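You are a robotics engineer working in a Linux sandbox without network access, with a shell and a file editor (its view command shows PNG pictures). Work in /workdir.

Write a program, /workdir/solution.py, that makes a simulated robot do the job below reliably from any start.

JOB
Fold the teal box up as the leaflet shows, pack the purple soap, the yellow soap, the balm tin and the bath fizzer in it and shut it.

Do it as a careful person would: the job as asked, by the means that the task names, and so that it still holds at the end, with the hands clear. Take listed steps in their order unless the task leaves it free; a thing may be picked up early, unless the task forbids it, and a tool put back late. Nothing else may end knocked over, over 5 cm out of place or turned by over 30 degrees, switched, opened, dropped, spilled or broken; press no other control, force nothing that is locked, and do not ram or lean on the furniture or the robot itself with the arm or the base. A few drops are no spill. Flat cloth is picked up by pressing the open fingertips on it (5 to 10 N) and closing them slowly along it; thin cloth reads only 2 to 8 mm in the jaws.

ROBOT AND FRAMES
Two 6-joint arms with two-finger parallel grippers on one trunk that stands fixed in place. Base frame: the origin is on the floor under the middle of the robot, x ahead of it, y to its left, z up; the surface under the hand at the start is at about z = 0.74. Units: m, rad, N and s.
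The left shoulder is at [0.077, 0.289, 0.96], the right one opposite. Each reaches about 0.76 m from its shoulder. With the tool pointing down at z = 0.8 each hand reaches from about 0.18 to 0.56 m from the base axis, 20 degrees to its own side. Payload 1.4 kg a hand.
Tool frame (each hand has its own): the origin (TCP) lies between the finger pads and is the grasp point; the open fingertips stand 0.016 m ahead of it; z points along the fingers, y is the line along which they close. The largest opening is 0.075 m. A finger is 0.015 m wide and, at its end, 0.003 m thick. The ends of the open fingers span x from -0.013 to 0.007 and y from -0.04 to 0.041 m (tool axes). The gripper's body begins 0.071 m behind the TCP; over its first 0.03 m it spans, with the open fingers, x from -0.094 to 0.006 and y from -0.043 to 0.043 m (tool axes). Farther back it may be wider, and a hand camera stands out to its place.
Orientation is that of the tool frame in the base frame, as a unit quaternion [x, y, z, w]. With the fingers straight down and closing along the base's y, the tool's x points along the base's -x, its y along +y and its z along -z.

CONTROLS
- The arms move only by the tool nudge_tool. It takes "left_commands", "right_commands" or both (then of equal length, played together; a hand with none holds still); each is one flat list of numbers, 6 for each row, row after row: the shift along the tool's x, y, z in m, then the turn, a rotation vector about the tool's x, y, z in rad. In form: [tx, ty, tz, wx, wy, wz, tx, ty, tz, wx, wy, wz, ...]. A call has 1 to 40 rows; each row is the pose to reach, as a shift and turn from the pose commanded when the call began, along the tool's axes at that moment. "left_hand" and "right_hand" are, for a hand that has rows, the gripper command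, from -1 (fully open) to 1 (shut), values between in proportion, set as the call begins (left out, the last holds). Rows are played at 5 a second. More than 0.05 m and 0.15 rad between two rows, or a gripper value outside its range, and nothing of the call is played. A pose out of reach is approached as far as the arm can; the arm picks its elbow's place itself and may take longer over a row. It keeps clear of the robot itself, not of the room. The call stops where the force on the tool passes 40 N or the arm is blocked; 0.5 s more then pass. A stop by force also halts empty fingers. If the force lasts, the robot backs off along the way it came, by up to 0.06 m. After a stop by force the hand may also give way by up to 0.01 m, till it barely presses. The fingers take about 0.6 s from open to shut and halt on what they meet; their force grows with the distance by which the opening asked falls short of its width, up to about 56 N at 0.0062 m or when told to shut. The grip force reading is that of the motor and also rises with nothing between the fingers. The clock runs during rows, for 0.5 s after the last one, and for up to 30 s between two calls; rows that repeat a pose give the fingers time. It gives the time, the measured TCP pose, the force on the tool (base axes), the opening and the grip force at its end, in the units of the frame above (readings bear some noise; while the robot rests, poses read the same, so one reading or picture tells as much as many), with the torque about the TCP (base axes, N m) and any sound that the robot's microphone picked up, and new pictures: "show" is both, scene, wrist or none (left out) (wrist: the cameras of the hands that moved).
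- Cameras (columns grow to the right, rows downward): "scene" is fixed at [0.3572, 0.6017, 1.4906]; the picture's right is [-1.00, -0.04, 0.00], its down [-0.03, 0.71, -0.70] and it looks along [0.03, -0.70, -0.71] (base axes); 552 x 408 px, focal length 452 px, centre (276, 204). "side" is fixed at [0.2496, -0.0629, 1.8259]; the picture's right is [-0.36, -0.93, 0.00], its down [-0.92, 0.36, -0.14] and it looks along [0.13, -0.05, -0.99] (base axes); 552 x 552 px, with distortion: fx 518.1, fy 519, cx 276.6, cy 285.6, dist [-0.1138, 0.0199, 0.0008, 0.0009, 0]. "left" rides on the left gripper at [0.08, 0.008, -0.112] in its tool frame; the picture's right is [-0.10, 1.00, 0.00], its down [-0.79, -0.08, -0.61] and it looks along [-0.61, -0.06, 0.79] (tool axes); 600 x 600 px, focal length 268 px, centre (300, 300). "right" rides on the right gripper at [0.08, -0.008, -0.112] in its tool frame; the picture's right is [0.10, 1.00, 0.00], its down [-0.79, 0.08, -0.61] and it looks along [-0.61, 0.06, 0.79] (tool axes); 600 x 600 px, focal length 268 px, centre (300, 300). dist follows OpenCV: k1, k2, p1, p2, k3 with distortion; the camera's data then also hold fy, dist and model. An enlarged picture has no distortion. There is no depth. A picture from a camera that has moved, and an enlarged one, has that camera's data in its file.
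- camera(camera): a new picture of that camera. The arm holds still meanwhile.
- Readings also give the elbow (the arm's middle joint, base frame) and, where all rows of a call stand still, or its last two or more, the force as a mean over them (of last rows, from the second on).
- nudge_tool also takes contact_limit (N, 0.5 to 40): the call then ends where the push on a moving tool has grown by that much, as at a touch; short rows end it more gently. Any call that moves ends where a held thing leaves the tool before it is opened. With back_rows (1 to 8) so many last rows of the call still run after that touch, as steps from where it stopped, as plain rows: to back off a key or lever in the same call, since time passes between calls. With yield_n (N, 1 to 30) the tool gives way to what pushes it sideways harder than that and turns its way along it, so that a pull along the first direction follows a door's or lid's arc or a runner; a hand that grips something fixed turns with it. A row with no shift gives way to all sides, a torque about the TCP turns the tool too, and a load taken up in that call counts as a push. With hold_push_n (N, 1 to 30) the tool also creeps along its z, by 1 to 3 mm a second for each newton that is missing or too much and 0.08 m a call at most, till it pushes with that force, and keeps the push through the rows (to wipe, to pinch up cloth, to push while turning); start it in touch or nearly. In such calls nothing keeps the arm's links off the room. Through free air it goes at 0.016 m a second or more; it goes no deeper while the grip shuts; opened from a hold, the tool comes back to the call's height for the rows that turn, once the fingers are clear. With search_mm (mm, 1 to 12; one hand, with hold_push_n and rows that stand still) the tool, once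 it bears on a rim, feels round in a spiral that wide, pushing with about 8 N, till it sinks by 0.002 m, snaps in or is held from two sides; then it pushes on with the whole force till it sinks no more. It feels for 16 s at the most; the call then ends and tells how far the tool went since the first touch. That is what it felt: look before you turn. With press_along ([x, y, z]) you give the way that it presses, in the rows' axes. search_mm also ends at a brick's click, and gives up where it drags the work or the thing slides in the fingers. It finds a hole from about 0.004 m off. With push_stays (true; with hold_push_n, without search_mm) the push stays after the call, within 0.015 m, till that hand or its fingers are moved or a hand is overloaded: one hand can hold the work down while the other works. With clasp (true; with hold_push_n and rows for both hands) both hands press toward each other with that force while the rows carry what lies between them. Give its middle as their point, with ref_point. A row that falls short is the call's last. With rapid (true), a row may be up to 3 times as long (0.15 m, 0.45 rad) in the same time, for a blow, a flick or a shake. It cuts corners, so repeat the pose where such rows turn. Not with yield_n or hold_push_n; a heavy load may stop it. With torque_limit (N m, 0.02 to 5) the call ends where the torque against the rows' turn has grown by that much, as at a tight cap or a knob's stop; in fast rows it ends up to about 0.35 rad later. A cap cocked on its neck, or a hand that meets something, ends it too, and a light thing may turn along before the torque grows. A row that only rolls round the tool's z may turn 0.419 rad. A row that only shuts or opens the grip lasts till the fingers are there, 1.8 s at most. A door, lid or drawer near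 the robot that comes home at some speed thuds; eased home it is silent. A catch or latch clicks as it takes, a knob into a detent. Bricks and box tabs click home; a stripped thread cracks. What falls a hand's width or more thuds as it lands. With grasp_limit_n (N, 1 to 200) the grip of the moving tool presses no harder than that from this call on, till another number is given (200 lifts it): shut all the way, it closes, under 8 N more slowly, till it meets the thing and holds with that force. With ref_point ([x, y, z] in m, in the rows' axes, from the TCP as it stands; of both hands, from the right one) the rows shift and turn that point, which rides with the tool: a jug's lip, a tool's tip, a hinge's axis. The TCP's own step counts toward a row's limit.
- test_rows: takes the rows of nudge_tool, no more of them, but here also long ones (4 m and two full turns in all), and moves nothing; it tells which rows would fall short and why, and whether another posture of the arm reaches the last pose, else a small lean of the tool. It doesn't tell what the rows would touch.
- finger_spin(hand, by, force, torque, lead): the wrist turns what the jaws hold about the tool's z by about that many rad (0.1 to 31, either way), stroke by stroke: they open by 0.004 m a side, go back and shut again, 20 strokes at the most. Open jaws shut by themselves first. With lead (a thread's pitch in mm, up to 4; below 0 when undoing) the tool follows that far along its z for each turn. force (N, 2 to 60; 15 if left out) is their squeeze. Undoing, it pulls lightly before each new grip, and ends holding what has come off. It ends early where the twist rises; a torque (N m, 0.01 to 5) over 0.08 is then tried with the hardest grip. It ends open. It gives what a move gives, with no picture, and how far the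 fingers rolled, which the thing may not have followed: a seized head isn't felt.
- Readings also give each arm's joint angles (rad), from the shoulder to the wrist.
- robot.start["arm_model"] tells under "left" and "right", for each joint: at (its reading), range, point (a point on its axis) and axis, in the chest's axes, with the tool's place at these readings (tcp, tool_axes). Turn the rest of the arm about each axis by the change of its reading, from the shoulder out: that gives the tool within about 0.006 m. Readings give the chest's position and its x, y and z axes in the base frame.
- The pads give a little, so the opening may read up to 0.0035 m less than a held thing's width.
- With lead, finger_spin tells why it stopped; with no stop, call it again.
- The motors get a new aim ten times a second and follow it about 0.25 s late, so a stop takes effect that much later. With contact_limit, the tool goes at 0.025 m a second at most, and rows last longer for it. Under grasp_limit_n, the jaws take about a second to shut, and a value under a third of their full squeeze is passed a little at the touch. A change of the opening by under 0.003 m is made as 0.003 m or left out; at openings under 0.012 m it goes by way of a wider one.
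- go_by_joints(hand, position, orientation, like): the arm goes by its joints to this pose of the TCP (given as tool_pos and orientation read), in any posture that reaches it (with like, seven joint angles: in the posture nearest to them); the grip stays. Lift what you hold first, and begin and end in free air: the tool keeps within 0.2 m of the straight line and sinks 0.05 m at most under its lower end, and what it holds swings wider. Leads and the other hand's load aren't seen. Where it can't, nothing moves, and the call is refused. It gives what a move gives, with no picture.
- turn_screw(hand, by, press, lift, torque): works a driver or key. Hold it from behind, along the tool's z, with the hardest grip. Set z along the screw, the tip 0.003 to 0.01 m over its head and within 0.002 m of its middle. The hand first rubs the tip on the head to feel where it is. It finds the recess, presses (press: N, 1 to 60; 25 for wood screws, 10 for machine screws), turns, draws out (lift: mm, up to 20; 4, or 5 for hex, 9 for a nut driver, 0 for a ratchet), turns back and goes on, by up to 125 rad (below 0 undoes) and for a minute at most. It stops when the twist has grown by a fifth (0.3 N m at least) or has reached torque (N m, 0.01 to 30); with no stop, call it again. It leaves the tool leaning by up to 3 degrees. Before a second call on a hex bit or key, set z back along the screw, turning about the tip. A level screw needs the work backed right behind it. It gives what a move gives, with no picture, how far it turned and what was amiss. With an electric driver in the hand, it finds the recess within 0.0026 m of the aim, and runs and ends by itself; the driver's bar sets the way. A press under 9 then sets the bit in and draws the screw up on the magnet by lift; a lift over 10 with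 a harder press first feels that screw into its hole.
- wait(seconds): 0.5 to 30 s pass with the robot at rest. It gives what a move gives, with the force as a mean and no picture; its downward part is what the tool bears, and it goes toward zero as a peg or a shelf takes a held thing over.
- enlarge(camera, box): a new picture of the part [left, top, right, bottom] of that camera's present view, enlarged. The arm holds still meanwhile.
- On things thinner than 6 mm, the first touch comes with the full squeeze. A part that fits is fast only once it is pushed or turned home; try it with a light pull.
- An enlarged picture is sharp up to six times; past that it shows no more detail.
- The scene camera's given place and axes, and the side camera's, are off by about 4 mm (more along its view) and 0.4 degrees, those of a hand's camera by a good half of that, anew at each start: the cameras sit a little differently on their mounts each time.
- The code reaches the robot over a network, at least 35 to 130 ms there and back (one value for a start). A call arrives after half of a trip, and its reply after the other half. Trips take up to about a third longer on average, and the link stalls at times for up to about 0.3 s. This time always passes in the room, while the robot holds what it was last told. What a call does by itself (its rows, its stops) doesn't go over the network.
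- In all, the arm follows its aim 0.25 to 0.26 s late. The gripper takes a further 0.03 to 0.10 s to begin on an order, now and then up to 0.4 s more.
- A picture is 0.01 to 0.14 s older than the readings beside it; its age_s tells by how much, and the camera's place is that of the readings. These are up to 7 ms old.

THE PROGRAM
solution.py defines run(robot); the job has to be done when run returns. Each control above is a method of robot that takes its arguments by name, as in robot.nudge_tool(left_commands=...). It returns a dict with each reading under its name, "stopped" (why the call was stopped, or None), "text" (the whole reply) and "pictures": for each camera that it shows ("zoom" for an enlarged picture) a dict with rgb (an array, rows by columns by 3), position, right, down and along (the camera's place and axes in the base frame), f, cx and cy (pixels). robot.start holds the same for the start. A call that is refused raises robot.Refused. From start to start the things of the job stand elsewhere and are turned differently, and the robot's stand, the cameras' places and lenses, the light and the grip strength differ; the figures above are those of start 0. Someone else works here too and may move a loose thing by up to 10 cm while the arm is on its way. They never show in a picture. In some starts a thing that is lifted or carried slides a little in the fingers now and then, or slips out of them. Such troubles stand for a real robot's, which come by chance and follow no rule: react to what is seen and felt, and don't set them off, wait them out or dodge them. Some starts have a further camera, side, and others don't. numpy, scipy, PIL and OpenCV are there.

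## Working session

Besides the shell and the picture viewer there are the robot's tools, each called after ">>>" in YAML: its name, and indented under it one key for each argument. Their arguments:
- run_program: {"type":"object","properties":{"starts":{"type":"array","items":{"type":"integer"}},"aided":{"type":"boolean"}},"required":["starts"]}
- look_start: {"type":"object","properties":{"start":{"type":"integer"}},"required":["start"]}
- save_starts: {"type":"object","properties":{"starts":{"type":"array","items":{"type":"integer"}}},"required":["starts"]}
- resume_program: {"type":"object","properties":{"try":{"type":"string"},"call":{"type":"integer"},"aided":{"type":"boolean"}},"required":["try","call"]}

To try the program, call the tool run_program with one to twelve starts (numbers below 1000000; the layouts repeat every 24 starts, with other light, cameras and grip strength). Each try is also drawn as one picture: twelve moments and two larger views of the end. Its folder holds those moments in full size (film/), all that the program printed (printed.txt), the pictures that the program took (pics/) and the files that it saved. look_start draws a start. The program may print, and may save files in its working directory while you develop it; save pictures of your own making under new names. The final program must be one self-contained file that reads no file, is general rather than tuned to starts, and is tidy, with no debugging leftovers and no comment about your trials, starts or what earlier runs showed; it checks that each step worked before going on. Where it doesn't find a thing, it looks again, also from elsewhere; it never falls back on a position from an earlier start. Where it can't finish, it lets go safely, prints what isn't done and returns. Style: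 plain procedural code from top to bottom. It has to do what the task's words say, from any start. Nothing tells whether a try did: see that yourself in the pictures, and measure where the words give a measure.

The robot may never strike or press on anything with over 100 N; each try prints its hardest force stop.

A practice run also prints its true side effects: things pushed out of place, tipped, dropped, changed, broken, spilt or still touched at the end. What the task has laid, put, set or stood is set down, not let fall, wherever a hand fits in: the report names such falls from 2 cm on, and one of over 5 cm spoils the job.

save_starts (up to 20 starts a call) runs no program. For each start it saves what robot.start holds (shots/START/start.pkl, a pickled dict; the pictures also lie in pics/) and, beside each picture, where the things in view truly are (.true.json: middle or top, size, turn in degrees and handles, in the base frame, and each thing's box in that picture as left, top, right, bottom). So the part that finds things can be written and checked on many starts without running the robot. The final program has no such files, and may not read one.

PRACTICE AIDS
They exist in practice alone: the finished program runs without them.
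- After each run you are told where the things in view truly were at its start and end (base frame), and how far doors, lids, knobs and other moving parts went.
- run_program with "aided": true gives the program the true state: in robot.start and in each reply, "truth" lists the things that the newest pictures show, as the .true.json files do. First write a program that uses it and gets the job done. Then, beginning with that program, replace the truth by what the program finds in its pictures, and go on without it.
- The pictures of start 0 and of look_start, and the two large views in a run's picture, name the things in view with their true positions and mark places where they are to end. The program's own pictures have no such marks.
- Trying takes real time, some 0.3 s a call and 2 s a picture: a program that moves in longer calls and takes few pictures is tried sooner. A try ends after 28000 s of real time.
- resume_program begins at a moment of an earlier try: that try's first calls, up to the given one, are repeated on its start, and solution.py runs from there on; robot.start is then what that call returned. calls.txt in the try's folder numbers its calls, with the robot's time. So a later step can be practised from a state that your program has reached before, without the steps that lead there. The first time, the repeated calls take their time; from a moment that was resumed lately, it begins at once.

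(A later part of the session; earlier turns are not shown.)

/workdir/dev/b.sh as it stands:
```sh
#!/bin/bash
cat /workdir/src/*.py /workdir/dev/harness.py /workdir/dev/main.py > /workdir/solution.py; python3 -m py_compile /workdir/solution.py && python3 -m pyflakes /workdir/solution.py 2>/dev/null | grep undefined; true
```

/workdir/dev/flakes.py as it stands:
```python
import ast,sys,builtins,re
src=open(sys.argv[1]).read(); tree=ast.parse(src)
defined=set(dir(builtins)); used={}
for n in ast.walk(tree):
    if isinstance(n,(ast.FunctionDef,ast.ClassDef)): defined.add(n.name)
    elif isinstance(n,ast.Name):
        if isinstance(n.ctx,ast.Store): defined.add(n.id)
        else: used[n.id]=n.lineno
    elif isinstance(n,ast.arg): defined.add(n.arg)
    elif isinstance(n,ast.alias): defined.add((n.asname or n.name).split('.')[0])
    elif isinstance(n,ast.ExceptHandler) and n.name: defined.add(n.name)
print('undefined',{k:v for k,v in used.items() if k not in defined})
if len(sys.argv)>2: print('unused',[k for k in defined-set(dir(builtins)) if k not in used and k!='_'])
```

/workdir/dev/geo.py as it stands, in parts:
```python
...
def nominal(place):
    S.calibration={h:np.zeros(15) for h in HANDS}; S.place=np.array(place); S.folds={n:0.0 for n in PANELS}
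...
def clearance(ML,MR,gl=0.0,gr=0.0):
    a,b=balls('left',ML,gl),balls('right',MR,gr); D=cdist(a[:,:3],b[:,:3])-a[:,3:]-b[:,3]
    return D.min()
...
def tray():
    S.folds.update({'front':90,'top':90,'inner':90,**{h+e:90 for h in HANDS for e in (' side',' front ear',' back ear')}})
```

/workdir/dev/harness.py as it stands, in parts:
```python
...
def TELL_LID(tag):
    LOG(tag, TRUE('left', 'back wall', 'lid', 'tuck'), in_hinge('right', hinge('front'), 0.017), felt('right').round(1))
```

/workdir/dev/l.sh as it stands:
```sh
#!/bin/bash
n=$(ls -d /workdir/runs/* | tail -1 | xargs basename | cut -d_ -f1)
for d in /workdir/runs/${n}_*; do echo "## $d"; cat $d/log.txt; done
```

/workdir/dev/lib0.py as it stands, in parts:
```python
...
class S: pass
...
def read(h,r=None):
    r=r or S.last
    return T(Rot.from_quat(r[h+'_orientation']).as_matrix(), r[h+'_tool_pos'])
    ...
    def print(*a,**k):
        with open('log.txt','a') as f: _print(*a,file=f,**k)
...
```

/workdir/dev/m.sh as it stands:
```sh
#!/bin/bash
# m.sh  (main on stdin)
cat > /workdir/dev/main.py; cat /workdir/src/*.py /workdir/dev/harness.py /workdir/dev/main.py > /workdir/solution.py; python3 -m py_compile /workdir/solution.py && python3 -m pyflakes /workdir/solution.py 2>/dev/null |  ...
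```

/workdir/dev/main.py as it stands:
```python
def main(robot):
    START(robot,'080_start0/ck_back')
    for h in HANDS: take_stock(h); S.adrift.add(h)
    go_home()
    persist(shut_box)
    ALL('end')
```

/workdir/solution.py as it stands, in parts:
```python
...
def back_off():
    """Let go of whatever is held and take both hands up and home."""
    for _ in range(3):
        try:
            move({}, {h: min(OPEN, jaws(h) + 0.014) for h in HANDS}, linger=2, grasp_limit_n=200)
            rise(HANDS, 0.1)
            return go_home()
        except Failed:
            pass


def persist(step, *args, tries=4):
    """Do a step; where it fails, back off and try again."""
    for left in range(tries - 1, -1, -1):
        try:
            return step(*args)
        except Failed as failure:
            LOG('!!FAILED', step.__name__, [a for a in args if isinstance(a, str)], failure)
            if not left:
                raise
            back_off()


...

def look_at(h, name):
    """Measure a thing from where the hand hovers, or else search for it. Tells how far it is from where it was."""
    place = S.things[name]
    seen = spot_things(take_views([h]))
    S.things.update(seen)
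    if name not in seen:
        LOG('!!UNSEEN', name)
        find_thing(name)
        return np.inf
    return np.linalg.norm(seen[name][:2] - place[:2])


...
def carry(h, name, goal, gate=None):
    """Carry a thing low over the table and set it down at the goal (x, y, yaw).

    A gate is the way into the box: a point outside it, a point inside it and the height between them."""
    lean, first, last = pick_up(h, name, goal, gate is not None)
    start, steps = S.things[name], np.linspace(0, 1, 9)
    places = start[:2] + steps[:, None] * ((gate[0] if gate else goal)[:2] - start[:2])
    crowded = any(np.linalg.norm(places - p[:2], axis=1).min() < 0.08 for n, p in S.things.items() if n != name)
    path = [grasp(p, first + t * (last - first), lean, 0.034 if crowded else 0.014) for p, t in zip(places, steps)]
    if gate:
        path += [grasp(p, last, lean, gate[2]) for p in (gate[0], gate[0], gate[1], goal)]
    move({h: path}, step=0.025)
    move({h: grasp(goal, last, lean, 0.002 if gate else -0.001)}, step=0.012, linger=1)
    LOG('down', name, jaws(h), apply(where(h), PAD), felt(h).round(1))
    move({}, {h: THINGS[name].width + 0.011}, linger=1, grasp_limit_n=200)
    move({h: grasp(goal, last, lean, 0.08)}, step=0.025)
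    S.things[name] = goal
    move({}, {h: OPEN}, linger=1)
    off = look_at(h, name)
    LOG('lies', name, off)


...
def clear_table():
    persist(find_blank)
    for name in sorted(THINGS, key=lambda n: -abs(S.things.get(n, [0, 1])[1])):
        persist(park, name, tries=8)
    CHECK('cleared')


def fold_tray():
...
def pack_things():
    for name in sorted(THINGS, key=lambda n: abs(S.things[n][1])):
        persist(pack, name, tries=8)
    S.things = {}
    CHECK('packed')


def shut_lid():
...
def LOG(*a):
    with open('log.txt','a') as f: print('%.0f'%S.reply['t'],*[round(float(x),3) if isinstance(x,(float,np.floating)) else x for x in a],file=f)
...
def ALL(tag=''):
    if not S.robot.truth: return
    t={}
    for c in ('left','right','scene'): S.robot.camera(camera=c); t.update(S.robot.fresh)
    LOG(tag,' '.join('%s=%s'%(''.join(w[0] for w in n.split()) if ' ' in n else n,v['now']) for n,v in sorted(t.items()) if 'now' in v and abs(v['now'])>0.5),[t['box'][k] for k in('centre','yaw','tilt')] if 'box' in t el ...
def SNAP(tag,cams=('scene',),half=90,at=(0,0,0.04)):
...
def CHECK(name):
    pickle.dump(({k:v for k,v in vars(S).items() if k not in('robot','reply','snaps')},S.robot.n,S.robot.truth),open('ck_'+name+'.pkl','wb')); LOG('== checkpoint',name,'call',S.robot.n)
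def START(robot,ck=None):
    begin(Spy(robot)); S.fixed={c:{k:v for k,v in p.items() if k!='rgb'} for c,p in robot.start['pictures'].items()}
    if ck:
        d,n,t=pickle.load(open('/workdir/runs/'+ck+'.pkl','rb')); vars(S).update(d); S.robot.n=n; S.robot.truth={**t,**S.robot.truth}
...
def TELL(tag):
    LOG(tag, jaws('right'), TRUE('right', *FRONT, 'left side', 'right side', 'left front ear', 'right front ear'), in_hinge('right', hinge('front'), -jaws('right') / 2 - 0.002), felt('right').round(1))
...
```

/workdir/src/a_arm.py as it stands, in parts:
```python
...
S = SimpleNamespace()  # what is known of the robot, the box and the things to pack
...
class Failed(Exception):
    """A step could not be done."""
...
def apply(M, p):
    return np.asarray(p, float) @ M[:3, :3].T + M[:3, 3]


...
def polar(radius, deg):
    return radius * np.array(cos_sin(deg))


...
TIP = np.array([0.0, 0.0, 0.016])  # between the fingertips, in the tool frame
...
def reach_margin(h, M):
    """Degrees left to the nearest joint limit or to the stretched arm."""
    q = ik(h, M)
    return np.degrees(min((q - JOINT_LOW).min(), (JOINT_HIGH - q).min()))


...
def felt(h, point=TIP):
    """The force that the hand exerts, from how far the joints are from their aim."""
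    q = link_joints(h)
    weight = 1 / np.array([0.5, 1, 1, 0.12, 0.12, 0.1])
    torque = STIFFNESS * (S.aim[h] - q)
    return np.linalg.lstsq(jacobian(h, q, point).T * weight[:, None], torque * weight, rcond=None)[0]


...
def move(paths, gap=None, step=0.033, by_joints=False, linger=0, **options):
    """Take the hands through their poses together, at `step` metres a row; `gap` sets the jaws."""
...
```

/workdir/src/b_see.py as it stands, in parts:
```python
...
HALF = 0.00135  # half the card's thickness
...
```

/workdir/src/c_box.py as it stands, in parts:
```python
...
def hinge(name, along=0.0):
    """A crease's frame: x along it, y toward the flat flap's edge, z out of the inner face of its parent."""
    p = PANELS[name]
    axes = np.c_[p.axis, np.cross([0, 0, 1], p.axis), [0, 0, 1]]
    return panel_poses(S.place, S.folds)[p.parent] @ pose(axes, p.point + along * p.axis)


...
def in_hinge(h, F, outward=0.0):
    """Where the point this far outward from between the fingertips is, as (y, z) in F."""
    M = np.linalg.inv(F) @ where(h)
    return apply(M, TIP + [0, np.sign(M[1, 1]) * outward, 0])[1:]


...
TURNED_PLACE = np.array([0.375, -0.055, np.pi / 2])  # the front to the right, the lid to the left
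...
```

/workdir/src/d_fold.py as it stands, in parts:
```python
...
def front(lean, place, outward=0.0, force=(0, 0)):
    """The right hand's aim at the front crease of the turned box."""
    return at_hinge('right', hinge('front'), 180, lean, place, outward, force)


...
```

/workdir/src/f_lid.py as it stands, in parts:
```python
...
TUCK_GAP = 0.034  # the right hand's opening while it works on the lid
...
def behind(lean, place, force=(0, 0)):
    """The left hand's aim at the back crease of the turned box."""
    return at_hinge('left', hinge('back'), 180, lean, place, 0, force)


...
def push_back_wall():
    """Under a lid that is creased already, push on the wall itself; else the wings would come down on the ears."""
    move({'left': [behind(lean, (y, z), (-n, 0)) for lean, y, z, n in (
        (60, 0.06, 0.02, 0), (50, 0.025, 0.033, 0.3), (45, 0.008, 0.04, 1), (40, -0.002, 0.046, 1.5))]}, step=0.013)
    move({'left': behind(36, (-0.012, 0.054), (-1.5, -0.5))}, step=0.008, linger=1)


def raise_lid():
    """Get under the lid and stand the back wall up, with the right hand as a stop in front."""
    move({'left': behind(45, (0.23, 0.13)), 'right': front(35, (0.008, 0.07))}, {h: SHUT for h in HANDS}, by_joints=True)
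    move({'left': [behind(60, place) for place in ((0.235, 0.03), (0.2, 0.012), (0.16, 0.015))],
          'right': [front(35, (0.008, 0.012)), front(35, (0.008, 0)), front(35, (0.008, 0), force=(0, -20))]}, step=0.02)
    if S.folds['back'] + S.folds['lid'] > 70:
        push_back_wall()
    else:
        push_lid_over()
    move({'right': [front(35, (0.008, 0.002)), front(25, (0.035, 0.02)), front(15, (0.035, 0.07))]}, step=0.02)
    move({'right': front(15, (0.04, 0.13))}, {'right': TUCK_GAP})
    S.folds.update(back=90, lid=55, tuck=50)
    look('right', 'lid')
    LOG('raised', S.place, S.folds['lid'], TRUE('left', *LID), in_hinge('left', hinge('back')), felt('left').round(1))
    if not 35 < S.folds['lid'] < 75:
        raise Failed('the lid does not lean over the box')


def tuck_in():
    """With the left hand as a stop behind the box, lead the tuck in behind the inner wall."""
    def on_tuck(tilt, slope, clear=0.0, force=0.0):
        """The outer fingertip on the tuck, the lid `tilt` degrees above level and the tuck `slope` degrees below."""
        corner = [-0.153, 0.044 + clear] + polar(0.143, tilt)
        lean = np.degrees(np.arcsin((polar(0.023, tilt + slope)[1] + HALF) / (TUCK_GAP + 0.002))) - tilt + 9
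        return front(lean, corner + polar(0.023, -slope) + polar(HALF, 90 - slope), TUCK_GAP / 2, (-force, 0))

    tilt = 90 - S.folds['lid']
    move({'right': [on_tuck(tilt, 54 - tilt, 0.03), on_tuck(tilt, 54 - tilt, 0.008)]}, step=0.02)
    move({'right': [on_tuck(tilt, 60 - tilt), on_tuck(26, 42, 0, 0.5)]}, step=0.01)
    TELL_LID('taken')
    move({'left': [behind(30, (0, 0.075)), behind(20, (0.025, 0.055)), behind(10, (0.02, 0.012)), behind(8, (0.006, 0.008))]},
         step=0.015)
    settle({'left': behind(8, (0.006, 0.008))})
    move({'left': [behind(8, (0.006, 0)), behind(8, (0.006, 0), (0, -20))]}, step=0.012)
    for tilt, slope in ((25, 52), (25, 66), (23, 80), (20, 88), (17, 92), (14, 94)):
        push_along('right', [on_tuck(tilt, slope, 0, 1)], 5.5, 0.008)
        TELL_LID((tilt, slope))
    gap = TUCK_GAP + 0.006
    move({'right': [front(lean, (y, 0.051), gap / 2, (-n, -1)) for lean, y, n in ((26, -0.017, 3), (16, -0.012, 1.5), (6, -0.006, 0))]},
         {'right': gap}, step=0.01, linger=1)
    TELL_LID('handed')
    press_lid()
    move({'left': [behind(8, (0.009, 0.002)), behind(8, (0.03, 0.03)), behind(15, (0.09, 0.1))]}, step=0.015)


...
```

>>> resume_program:
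  try: "080_start0"
  call: 607
  aided: true

```text
start 0: the program ran to its end; ended at 1111 s after 220 calls; force stops 0; side effects: none; picture: runs/089_start0/film.png
truly, at the start (base frame, m): teal box middle [0.394, 0.01, 0.741], turned -111.0 degrees; purple soap middle [0.426, 0.179, 0.751], turned 137.0 degrees; teal box inside top [0.396, 0.009, 0.743], turned -111.0 degrees; yellow soap middle [0.253, -0.265, 0.751], turned -175.0 degrees; balm tin middle [0.245, 0.231, 0.75], turned 130.0 degrees; bath fizzer middle [0.486, -0.266, 0.752], turned 159.0 degrees; teal box left front ear middle [0.34, 0.151, 0.741], turned to -0.0 degrees (shut 90.0, open 0.0); teal box wall top middle [0.279, 0.054, 0.741], turned to -0.0 degrees (shut 90.0, open 0.0); teal box front wall middle [0.302, 0.045, 0.741], turned to -0.0 degrees (shut 90.0, open 0.0); teal box inner wall middle [0.256, 0.062, 0.741], turned to 0.0 degrees (shut 90.0, open 0.0); teal box left side middle [0.434, 0.116, 0.741], turned to 0.0 degrees (shut 90.0, open 0.0); teal box right side middle [0.354, -0.096, 0.741], turned to 0.0 degrees (shut 90.0, open 0.0); teal box right front ear middle [0.26, -0.06, 0.741], turned to -0.0 degrees (shut 90.0, open 0.0); teal box right back ear middle [0.445, -0.13, 0.741], turned to 0.0 degrees (shut 90.0, open 0.0); teal box left back ear middle [0.525, 0.081, 0.741], turned to 0.0 degrees (shut 90.0, open 0.0); teal box back wall middle [0.486, -0.025, 0.741], turned to -0.0 degrees (shut 90.0, open 0.0)
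truly, at the end (base frame, m): teal box middle [0.378, -0.081, 0.741], turned 0.0 degrees; purple soap middle [0.339, -0.047, 0.754], turned -180.0 degrees; teal box inside top [0.378, -0.08, 0.743], turned 0.0 degrees; yellow soap middle [0.338, -0.099, 0.754], turned 180.0 degrees; balm tin middle [0.418, -0.046, 0.753], turned -169.0 degrees; bath fizzer middle [0.412, -0.1, 0.755], turned 75.0 degrees; teal box lid flap middle [0.378, -0.026, 0.926], turned to 21.8 degrees (shut 90.0, open 0.0); teal box left lid wing middle [0.292, -0.013, 0.842], turned to 91.9 degrees (shut 90.0, open 0.0); teal box wall top middle [0.378, -0.155, 0.785], turned to 85.9 degrees (shut 90.0, open 0.0); teal box lid middle [0.378, 0.003, 0.844], turned to 54.6 degrees (shut 90.0, open 0.0); teal box left side middle [0.286, -0.081, 0.763], turned to 88.9 degrees (shut 90.0, open 0.0); teal box inner wall middle [0.378, -0.151, 0.764], turned to 93.1 degrees (shut 90.0, open 0.0); teal box front wall middle [0.378, -0.158, 0.763], turned to 89.3 degrees (shut 90.0, open 0.0); teal box left back ear middle [0.311, -0.006, 0.763], turned to 85.9 degrees (shut 90.0, open 0.0); teal box right lid wing middle [0.466, -0.013, 0.842], turned to 88.8 degrees (shut 90.0, open 0.0); teal box back wall middle [0.378, 0.009, 0.758], turned to 50.9 degrees (shut 90.0, open 0.0)
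truly, parts that move: teal box left front ear turns from 90 (shut) to 0 (open) degrees: -0 at the start, -0 to -0 on the way, -0 at the end; teal box wall top turns from 90 (shut) to 0 (open) degrees: -0 at the start, -0 to 87.1 on the way, 85.9 at the end; teal box front wall turns from 90 (shut) to 0 (open) degrees: -0 at the start, -0 to 89.8 on the way, 89.3 at the end; teal box inner wall turns from 90 (shut) to 0 (open) degrees: 0 at the start, 0 to 93.6 on the way, 93.1 at the end; teal box left side turns from 90 (shut) to 0 (open) degrees: 0 at the start, 0 to 89 on the way, 88.9 at the end; teal box right side turns from 90 (shut) to 0 (open) degrees: 0 at the start, 0 to 88.9 on the way, 88.9 at the end; teal box right front ear turns from 90 (shut) to 0 (open) degrees: -0 at the start, -0 to -0 on the way, -0 at the end; teal box right back ear turns from 90 (shut) to 0 (open) degrees: 0 at the start, 0 to 90.1 on the way, 89 at the end
```

```bash
cd /workdir && dev/l.sh | cut -c1-170 | grep -v "^  "
```

```text
## /workdir/runs/089_start0
861 state [12608, 21085, 31924, 46434, 22554, 20169]
863 found [ 0.3751 -0.061   1.591 ] {'back': 52, 'lid': 50}
863 lid bw=50.4 fw=89.3 iw=92.0 lbe=85.8 ls=88.9 lw=96.5 lid=51.0 rw=91.2 tuck=48.0 wt=87.0 [[0.376, -0.065, 0.741], 1.0, 0]
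865 found [ 0.3751 -0.0611  1.5909] {'back': 52, 'lid': 50}
881 !!LOOK True 0.958 [99] call 571
881 raised [ 0.3742 -0.0706  1.5878] 55.5 bw=82.9 lid=52.3 tuck=48.0 lw=96.5 rw=91.1 [-0.     0.049] [-0.  -1.1  1.1]
885 taken bw=82.4 lid=66.5 tuck=49.9 [-0.0046  0.1019] [ 0.7  2.6 -5.1]
894 (25, 52) bw=84.4 lid=74.2 tuck=42.4 [0.0029 0.0809] [-0.6  4.9 -3.5]
895 (25, 66) bw=84.5 lid=74.6 tuck=41.9 [0.0035 0.0802] [-0.8  9.2 -4.1]
897 (23, 80) bw=84.7 lid=76.0 tuck=40.4 [0.0043 0.0764] [-0.3 11.5 -5.1]
898 (20, 88) bw=85.4 lid=79.8 tuck=37.3 [0.0056 0.0655] [-0.4 11.3 -3.4]
899 (17, 92) bw=85.8 lid=82.3 tuck=37.0 [0.0064 0.057 ] [-0.2 11.7 -2.4]
900 (14, 94) bw=86.1 lid=84.6 tuck=37.8 [0.0068 0.0487] [ 0.2 12.1 -2.1]
905 handed bw=86.7 lid=89.6 tuck=-5.1 [0.0124 0.051 ] [-0.5  4.3 -1.7]
910 down bw=86.9 lid=91.5 tuck=5.0 [0.0138 0.0381] [ 0.1  2.9 -6.4]
926 state [15449, 24499, 35576, 49489, 22150, 19974]
927 found [ 0.3744 -0.0658  1.5771] {'back': 57, 'lid': 47}
927 lid bw=50.8 fw=89.3 iw=92.0 lbe=85.9 ls=89.0 lw=92.7 lid=54.5 rw=88.8 tuck=19.4 wt=87.0 [[0.375, -0.07, 0.741], 0.0, 0]
927 !!FAILED shut_box [] the lid does not stay shut
932 state [15011, 23746, 35006, 49692, 22538, 20473]
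934 found [ 0.3745 -0.0663  1.5769] {'back': 57, 'lid': 47}
934 lid bw=50.8 fw=89.3 iw=92.0 lbe=85.9 ls=89.0 lw=92.7 lid=54.5 rw=88.8 tuck=19.4 wt=87.0 [[0.375, -0.07, 0.741], 0.0, 0]
935 found [ 0.3744 -0.0666  1.5768] {'back': 57, 'lid': 47}
951 raised [ 0.3766 -0.0845  1.5714] 34.697 bw=71.0 lid=55.3 tuck=19.4 lw=92.7 rw=88.8 [0.0082 0.0492] [ 0.3 -1.5  1.3]
951 !!FAILED shut_box [] the lid does not lean over the box
957 state [4449, 12295, 22435, 35640, 20732, 19602]
959 found [ 0.3712 -0.0885  1.5607] {'back': 55, 'lid': 54}
959 lid bw=52.6 fw=89.3 iw=92.0 lbe=86.1 ls=88.9 lw=92.7 lid=56.0 rw=88.8 tuck=19.4 wt=87.0 [[0.375, -0.093, 0.741], 0.0, 0]
960 found [ 0.3714 -0.0894  1.5572] {'back': 52, 'lid': 58}
960 drag right [ 0.3703 -0.1662  0.7763] 34.984
969 gripped 0.009
976 found [ 0.3788 -0.06    1.5723] {'back': 57, 'lid': 48}
991 !!LOOK True 0.968 [207] call 667
991 raised [ 0.3775 -0.0725  1.5774] 49.384 bw=82.1 lid=57.4 tuck=19.4 lw=92.7 rw=88.8 [-0.0016  0.0534] [ 0.1 -0.6  0.3]
997 taken bw=83.8 lid=71.2 tuck=44.6 [-0.0051  0.0938] [ 0.2  1.1 -0.8]
1005 (25, 52) bw=88.8 lid=72.8 tuck=32.9 [-0.0116  0.0871] [ 0.   1.  -0.4]
1006 (25, 66) bw=88.8 lid=74.3 tuck=32.5 [-0.0159  0.0843] [-0.   1.  -0.3]
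1007 (23, 80) bw=88.7 lid=77.4 tuck=30.2 [-0.0206  0.0781] [-0.1  0.6  0.1]
1008 (20, 88) bw=88.7 lid=81.3 tuck=30.1 [-0.0191  0.0698] [0.1 0.9 0. ]
1009 (17, 92) bw=88.7 lid=83.3 tuck=30.1 [-0.0183  0.0641] [ 0.4  1.5 -0.4]
1011 (14, 94) bw=88.7 lid=86.2 tuck=30.1 [-0.0176  0.0572] [ 0.6  1.8 -0.8]
1016 handed bw=89.4 lid=86.9 tuck=26.8 [-0.0103  0.05  ] [-0.1 -0.3 -0.2]
1021 down bw=90.2 lid=87.3 tuck=21.1 [0.0122 0.0395] [ 0.5  0.8 -9.2]
1037 state [13769, 22495, 32816, 47304, 21668, 19683]
1038 found [ 0.3767 -0.0683  1.5706] {'back': 57, 'lid': 49}
1038 lid bw=50.9 fw=89.3 iw=93.1 lbe=85.9 ls=88.9 lw=91.9 lid=54.6 rw=88.8 tuck=21.9 wt=85.9 [[0.379, -0.073, 0.741], 0.0, 0]
1038 !!FAILED shut_box [] the lid does not stay shut
1043 state [12393, 20761, 31755, 46483, 22642, 20793]
1045 found [ 0.3766 -0.0687  1.5705] {'back': 56, 'lid': 49}
1045 lid bw=50.9 fw=89.3 iw=93.1 lbe=85.9 ls=88.9 lw=91.9 lid=54.6 rw=88.8 tuck=21.9 wt=85.9 [[0.379, -0.073, 0.741], 0.0, 0]
1047 found [ 0.3766 -0.0689  1.5704] {'back': 56, 'lid': 49}
1063 raised [ 0.3775 -0.0811  1.5757] 49.109 bw=84.2 lid=55.0 tuck=21.9 lw=91.9 rw=88.8 [0.0034 0.0479] [ 0.2 -1.4  1. ]
1068 taken bw=84.6 lid=74.7 tuck=26.9 [-0.0058  0.0924] [-0.2  0.6 -0.1]
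1077 (25, 52) bw=88.8 lid=72.5 tuck=27.0 [-0.0108  0.0884] [ 0.1  1.  -0.6]
1078 (25, 66) bw=88.8 lid=75.2 tuck=27.0 [-0.017   0.0833] [ 0.4  0.8 -0.1]
1079 (23, 80) bw=88.8 lid=77.0 tuck=27.0 [-0.0213  0.0794] [ 0.5  0.6 -0.2]
1080 (20, 88) bw=88.7 lid=80.4 tuck=27.0 [-0.0197  0.071 ] [0.5 0.8 0.3]
1082 (17, 92) bw=88.7 lid=83.1 tuck=27.0 [-0.0184  0.0645] [ 0.3  1.3 -0.2]
1083 (14, 94) bw=88.7 lid=86.6 tuck=27.0 [-0.0182  0.0559] [0.1 1.  0.1]
1087 handed bw=88.7 lid=87.6 tuck=19.0 [-0.0098  0.0506] [-0.1 -0.1 -0.4]
1093 down bw=89.6 lid=87.9 tuck=20.6 [0.0123 0.0395] [ 0.2  0.8 -9. ]
1109 state [11133, 19890, 30744, 44729, 20718, 19179]
1110 found [ 0.3751 -0.0777  1.5695] {'back': 56, 'lid': 49}
1110 lid bw=50.9 fw=89.3 iw=93.1 lbe=85.9 ls=88.9 lw=91.9 lid=54.6 rw=88.8 tuck=21.8 wt=85.9 [[0.378, -0.081, 0.741], 0.0, 0]
1110 !!FAILED shut_box [] the lid does not stay shut
1110 Traceback (most recent call last):
<run_path>.Failed: the lid does not stay shut
```

```bash
cd /workdir && cat > /tmp/a.py <<'EOF'
p='/workdir/src/f_lid.py'; s=open(p).read()
s=s.replace("""(50, 0.025, 0.033, 0.3), (45, 0.008, 0.04, 1), (40, -0.002, 0.046, 1.5))]}, step=0.013)
    move({'left': behind(36, (-0.012, 0.054), (-1.5, -0.5))}, step=0.008, linger=1)""","""(50, 0.025, 0.031, 0.5), (45, 0.008, 0.037, 1.5), (40, 0, 0.038, 3))]}, step=0.013, linger=1)
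    move({'left': [behind(36, (-0.004, 0.05), (-2.5, 0)), behind(36, (-0.012, 0.052), (-1, -2))]}, step=0.008, linger=1)""")
a=s.index("    tilt = 90 - S.folds['lid']"); b=s.index("    TELL_LID('taken')")
s=s[:a]+"""    move({'right': [on_tuck(32, 22, 0.06), on_tuck(46, 8, 0.02), on_tuck(46, 8, 0.004)]}, step=0.02)
    move({'right': [on_tuck(40, 16), on_tuck(33, 27), on_tuck(26, 42, 0, 0.5)]}, step=0.01)
"""+s[b:]
s=s.replace("""        TELL_LID((tilt, slope))
""","""        TELL_LID((tilt, slope))
        if np.linalg.norm(felt('right')[:2]) > 8:
            raise Failed('the tuck does not give')
""")
s=s.replace("""    if not 35 < S.folds['lid'] < 75:""","""    if not 25 < S.folds['lid'] < 75:""")
open(p,'w').write(s)
EOF
python3 /tmp/a.py; dev/b.sh; cat > /tmp/g.py <<'EOF'
exec(open('/workdir/dev/geo.py').read())
nominal(TURNED_PLACE); tray()
def on_tuck(tilt, slope, clear=0.0, force=0.0):
    corner = [-0.153, 0.044 + clear] + polar(0.143, tilt)
    lean = np.degrees(np.arcsin((polar(0.023, tilt + slope)[1] + HALF) / (TUCK_GAP + 0.002))) - tilt + 9
    return front(lean, corner + polar(0.023, -slope) + polar(HALF, 90 - slope), TUCK_GAP / 2, (-force, 0))
for L in (behind(36,(-0.043,0.072)),behind(36,(-0.008,0.052))):
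  for a in ((32,22,0.06),(46,8,0.02),(46,8,0.004),(40,16),(33,27)):
    M=on_tuck(*a); print(a,round(clearance(L,M,0,TUCK_GAP),3),round(reach_margin('right',M)),in_hinge.__name__ and apply(np.linalg.inv(hinge('front'))@M,TIP))
EOF
python3 /tmp/g.py
```

```text
(32, 22, 0.06) 0.081 21 [ 0.     -0.0266  0.1756]
(46, 8, 0.02) 0.052 12 [ 0.     -0.0477  0.164 ]
(46, 8, 0.004) 0.049 15 [ 0.     -0.0477  0.148 ]
(40, 16) 0.061 25 [ 0.     -0.0379  0.1319]
(33, 27) 0.072 35 [ 0.     -0.0286  0.1162]
(32, 22, 0.06) 0.12 21 [ 0.     -0.0266  0.1756]
(46, 8, 0.02) 0.094 12 [ 0.     -0.0477  0.164 ]
(46, 8, 0.004) 0.089 15 [ 0.     -0.0477  0.148 ]
(40, 16) 0.099 25 [ 0.     -0.0379  0.1319]
(33, 27) 0.111 35 [ 0.     -0.0286  0.1162]
```

>>> resume_program:
  try: "080_start0"
  call: 607
  aided: true

```text
start 0: the program ran to its end; ended at 930 s after 65 calls; force stops 0; side effects: none; picture: runs/090_start0/film.png
truly, at the start (base frame, m): teal box middle [0.394, 0.01, 0.741], turned -111.0 degrees; purple soap middle [0.426, 0.179, 0.751], turned 137.0 degrees; teal box inside top [0.396, 0.009, 0.743], turned -111.0 degrees; yellow soap middle [0.253, -0.265, 0.751], turned -175.0 degrees; balm tin middle [0.245, 0.231, 0.75], turned 130.0 degrees; bath fizzer middle [0.486, -0.266, 0.752], turned 159.0 degrees; teal box left front ear middle [0.34, 0.151, 0.741], turned to -0.0 degrees (shut 90.0, open 0.0); teal box wall top middle [0.279, 0.054, 0.741], turned to -0.0 degrees (shut 90.0, open 0.0); teal box front wall middle [0.302, 0.045, 0.741], turned to -0.0 degrees (shut 90.0, open 0.0); teal box inner wall middle [0.256, 0.062, 0.741], turned to 0.0 degrees (shut 90.0, open 0.0); teal box left side middle [0.434, 0.116, 0.741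], turned to 0.0 degrees (shut 90.0, open 0.0); teal box right side middle [0.354, -0.096, 0.741], turned to 0.0 degrees (shut 90.0, open 0.0); teal box right front ear middle [0.26, -0.06, 0.741], turned to -0.0 degrees (shut 90.0, open 0.0); teal box right back ear middle [0.445, -0.13, 0.741], turned to 0.0 degrees (shut 90.0, open 0.0); teal box left back ear middle [0.525, 0.081, 0.741], turned to 0.0 degrees (shut 90.0, open 0.0); teal box back wall middle [0.486, -0.025, 0.741], turned to -0.0 degrees (shut 90.0, open 0.0)
truly, at the end (base frame, m): teal box middle [0.376, -0.075, 0.741], turned 1.0 degrees; purple soap middle [0.336, -0.043, 0.754], turned -179.0 degrees; teal box inside top [0.376, -0.073, 0.743], turned 1.0 degrees; yellow soap middle [0.335, -0.096, 0.754], turned -179.0 degrees; balm tin middle [0.415, -0.041, 0.753], turned -169.0 degrees; bath fizzer middle [0.41, -0.095, 0.755], turned 76.0 degrees; teal box wall top middle [0.377, -0.149, 0.785], turned to 87.0 degrees (shut 90.0, open 0.0); teal box left lid wing middle [0.29, -0.071, 0.767], turned to 95.9 degrees (shut 90.0, open 0.0); teal box lid middle [0.376, -0.068, 0.783], turned to 93.8 degrees (shut 90.0, open 0.0); teal box left side middle [0.284, -0.076, 0.763], turned to 89.3 degrees (shut 90.0, open 0.0); teal box lid flap middle [0.377, -0.14, 0.765], turned to 85.7 degrees (shut 90.0, open 0.0); teal box inner wall middle [0.377, -0.145, 0.764], turned to 92.0 degrees (shut 90.0, open 0.0); teal box front wall middle [0.377, -0.152, 0.763], turned to 89.3 degrees (shut 90.0, open 0.0); teal box left back ear middle [0.308, -0.002, 0.763], turned to 89.4 degrees (shut 90.0, open 0.0); teal box back wall middle [0.375, 0.003, 0.763], turned to 87.2 degrees (shut 90.0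, open 0.0); teal box right lid wing middle [0.463, -0.069, 0.767], turned to 90.7 degrees (shut 90.0, open 0.0)
truly, parts that move: teal box left front ear turns from 90 (shut) to 0 (open) degrees: -0 at the start, -0 to -0 on the way, -0 at the end; teal box wall top turns from 90 (shut) to 0 (open) degrees: -0 at the start, -0 to 87 on the way, 87 at the end; teal box front wall turns from 90 (shut) to 0 (open) degrees: -0 at the start, -0 to 89.3 on the way, 89.3 at the end; teal box inner wall turns from 90 (shut) to 0 (open) degrees: 0 at the start, 0 to 92 on the way, 92 at the end; teal box left side turns from 90 (shut) to 0 (open) degrees: 0 at the start, 0 to 89.3 on the way, 89.3 at the end; teal box right side turns from 90 (shut) to 0 (open) degrees: 0 at the start, 0 to 89.3 on the way, 89.3 at the end; teal box right front ear turns from 90 (shut) to 0 (open) degrees: -0 at the start, -0 to -0 on the way, -0 at the end; teal box right back ear turns from 90 (shut) to 0 (open) degrees: 0 at the start, 0 to 89.1 on the way, 88.8 at the end
```

```bash
cd /workdir && dev/l.sh | cut -c1-170 | grep -v "^  " | head -32
```

```text
## /workdir/runs/090_start0
861 state [12867, 21257, 32352, 46943, 22807, 20452]
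863 found [ 0.375  -0.0612  1.5901] {'back': 52, 'lid': 49}
863 lid bw=50.4 fw=89.3 iw=92.0 lbe=85.8 ls=88.9 lw=96.5 lid=51.0 rw=91.2 tuck=48.0 wt=87.0 [[0.376, -0.065, 0.741], 1.0, 0]
865 found [ 0.375  -0.0613  1.5905] {'back': 52, 'lid': 50}
881 raised [ 0.3745 -0.0738  1.5875] 49.414 bw=82.0 lid=57.6 tuck=48.0 lw=96.5 rw=91.1 [0.0017 0.0502] [ 0.1 -1.  -1.9]
887 taken bw=83.5 lid=70.0 tuck=52.7 [-0.0061  0.0928] [-0.1  0.6 -0.5]
896 (25, 52) bw=87.2 lid=67.3 tuck=63.3 [-0.0084  0.0867] [-0.2  1.5 -0.5]
897 (25, 66) bw=86.9 lid=67.6 tuck=76.3 [-0.0135  0.0839] [-0.   2.3 -0.4]
898 (23, 80) bw=86.9 lid=69.1 tuck=88.4 [-0.0177  0.0782] [-0.1  2.7  0.2]
899 (20, 88) bw=86.8 lid=71.2 tuck=92.9 [-0.02    0.0725] [ 0.2  3.1 -0.4]
900 (17, 92) bw=86.8 lid=74.6 tuck=93.0 [-0.0186  0.0638] [ 0.2  3.2 -0.2]
902 (14, 94) bw=86.8 lid=77.3 tuck=93.6 [-0.0179  0.0567] [0.5 3.1 0.2]
906 handed bw=86.4 lid=85.7 tuck=90.3 [-0.0153  0.0527] [ 0.1 -1.2 -1.3]
912 down bw=87.2 lid=93.8 tuck=85.7 [0.014 0.033] [-0.4 -0.6  0. ]
927 state [-10153, -3950, -3945, -3026, 24434, 27314]
929 found [ 0.3743 -0.0719  1.581 ] {'back': 87, 'lid': 92}
929 lid bw=87.2 fw=89.3 iw=92.0 lbe=89.4 ls=89.3 lw=95.9 lid=93.8 rw=90.7 tuck=85.7 wt=87.0 [[0.376, -0.075, 0.741], 1.0, 0]
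929 end bw=87.2 fw=89.3 iw=92.0 lbe=89.4 ls=89.3 lw=95.9 lid=93.8 rw=90.7 tuck=85.7 wt=87.0 [[0.376, -0.075, 0.741], 1.0, 0]
```

```bash
cd /workdir && cat > dev/final.py <<'EOF'
import re,glob,sys
s=''.join(open(f).read() for f in sorted(glob.glob('/workdir/src/*.py')))
s='\n'.join(l for l in s.split('\n') if not re.match(r'\s*(LOG|ALL|TELL|TELL_LID|SNAP|CHECK)\(',l))
s=s.replace("        except Failed as failure:\n            if not left","        except Failed:\n            if not left").replace("    off = look_at(h, name)","    look_at(h, name)")
s=re.sub(r'\n{4,}','\n\n\n',s)
open(sys.argv[1] if len(sys.argv)>1 else '/workdir/solution.py','w').write(s)
compile(s,'solution','exec')
print(len(s.split('\n')),'lines; longest',max(map(len,s.split('\n'))))
EOF
python3 dev/final.py /tmp/final.py && python3 dev/flakes.py /tmp/final.py x; cat > dev/full.sh <<'EOF'
#!/bin/bash
/workdir/dev/m.sh <<'EOT'
def main(robot):
    START(robot)
    _run_stages()
def _run_stages():
    clear_table(); fold_tray(); pack_things(); shut_lid(); ALL('end'); LOG('DONE')
EOT
true
EOF
chmod +x dev/full.sh; dev/full.sh
```

```text
1471 lines; longest 136
undefined {}
unused ['run']
```

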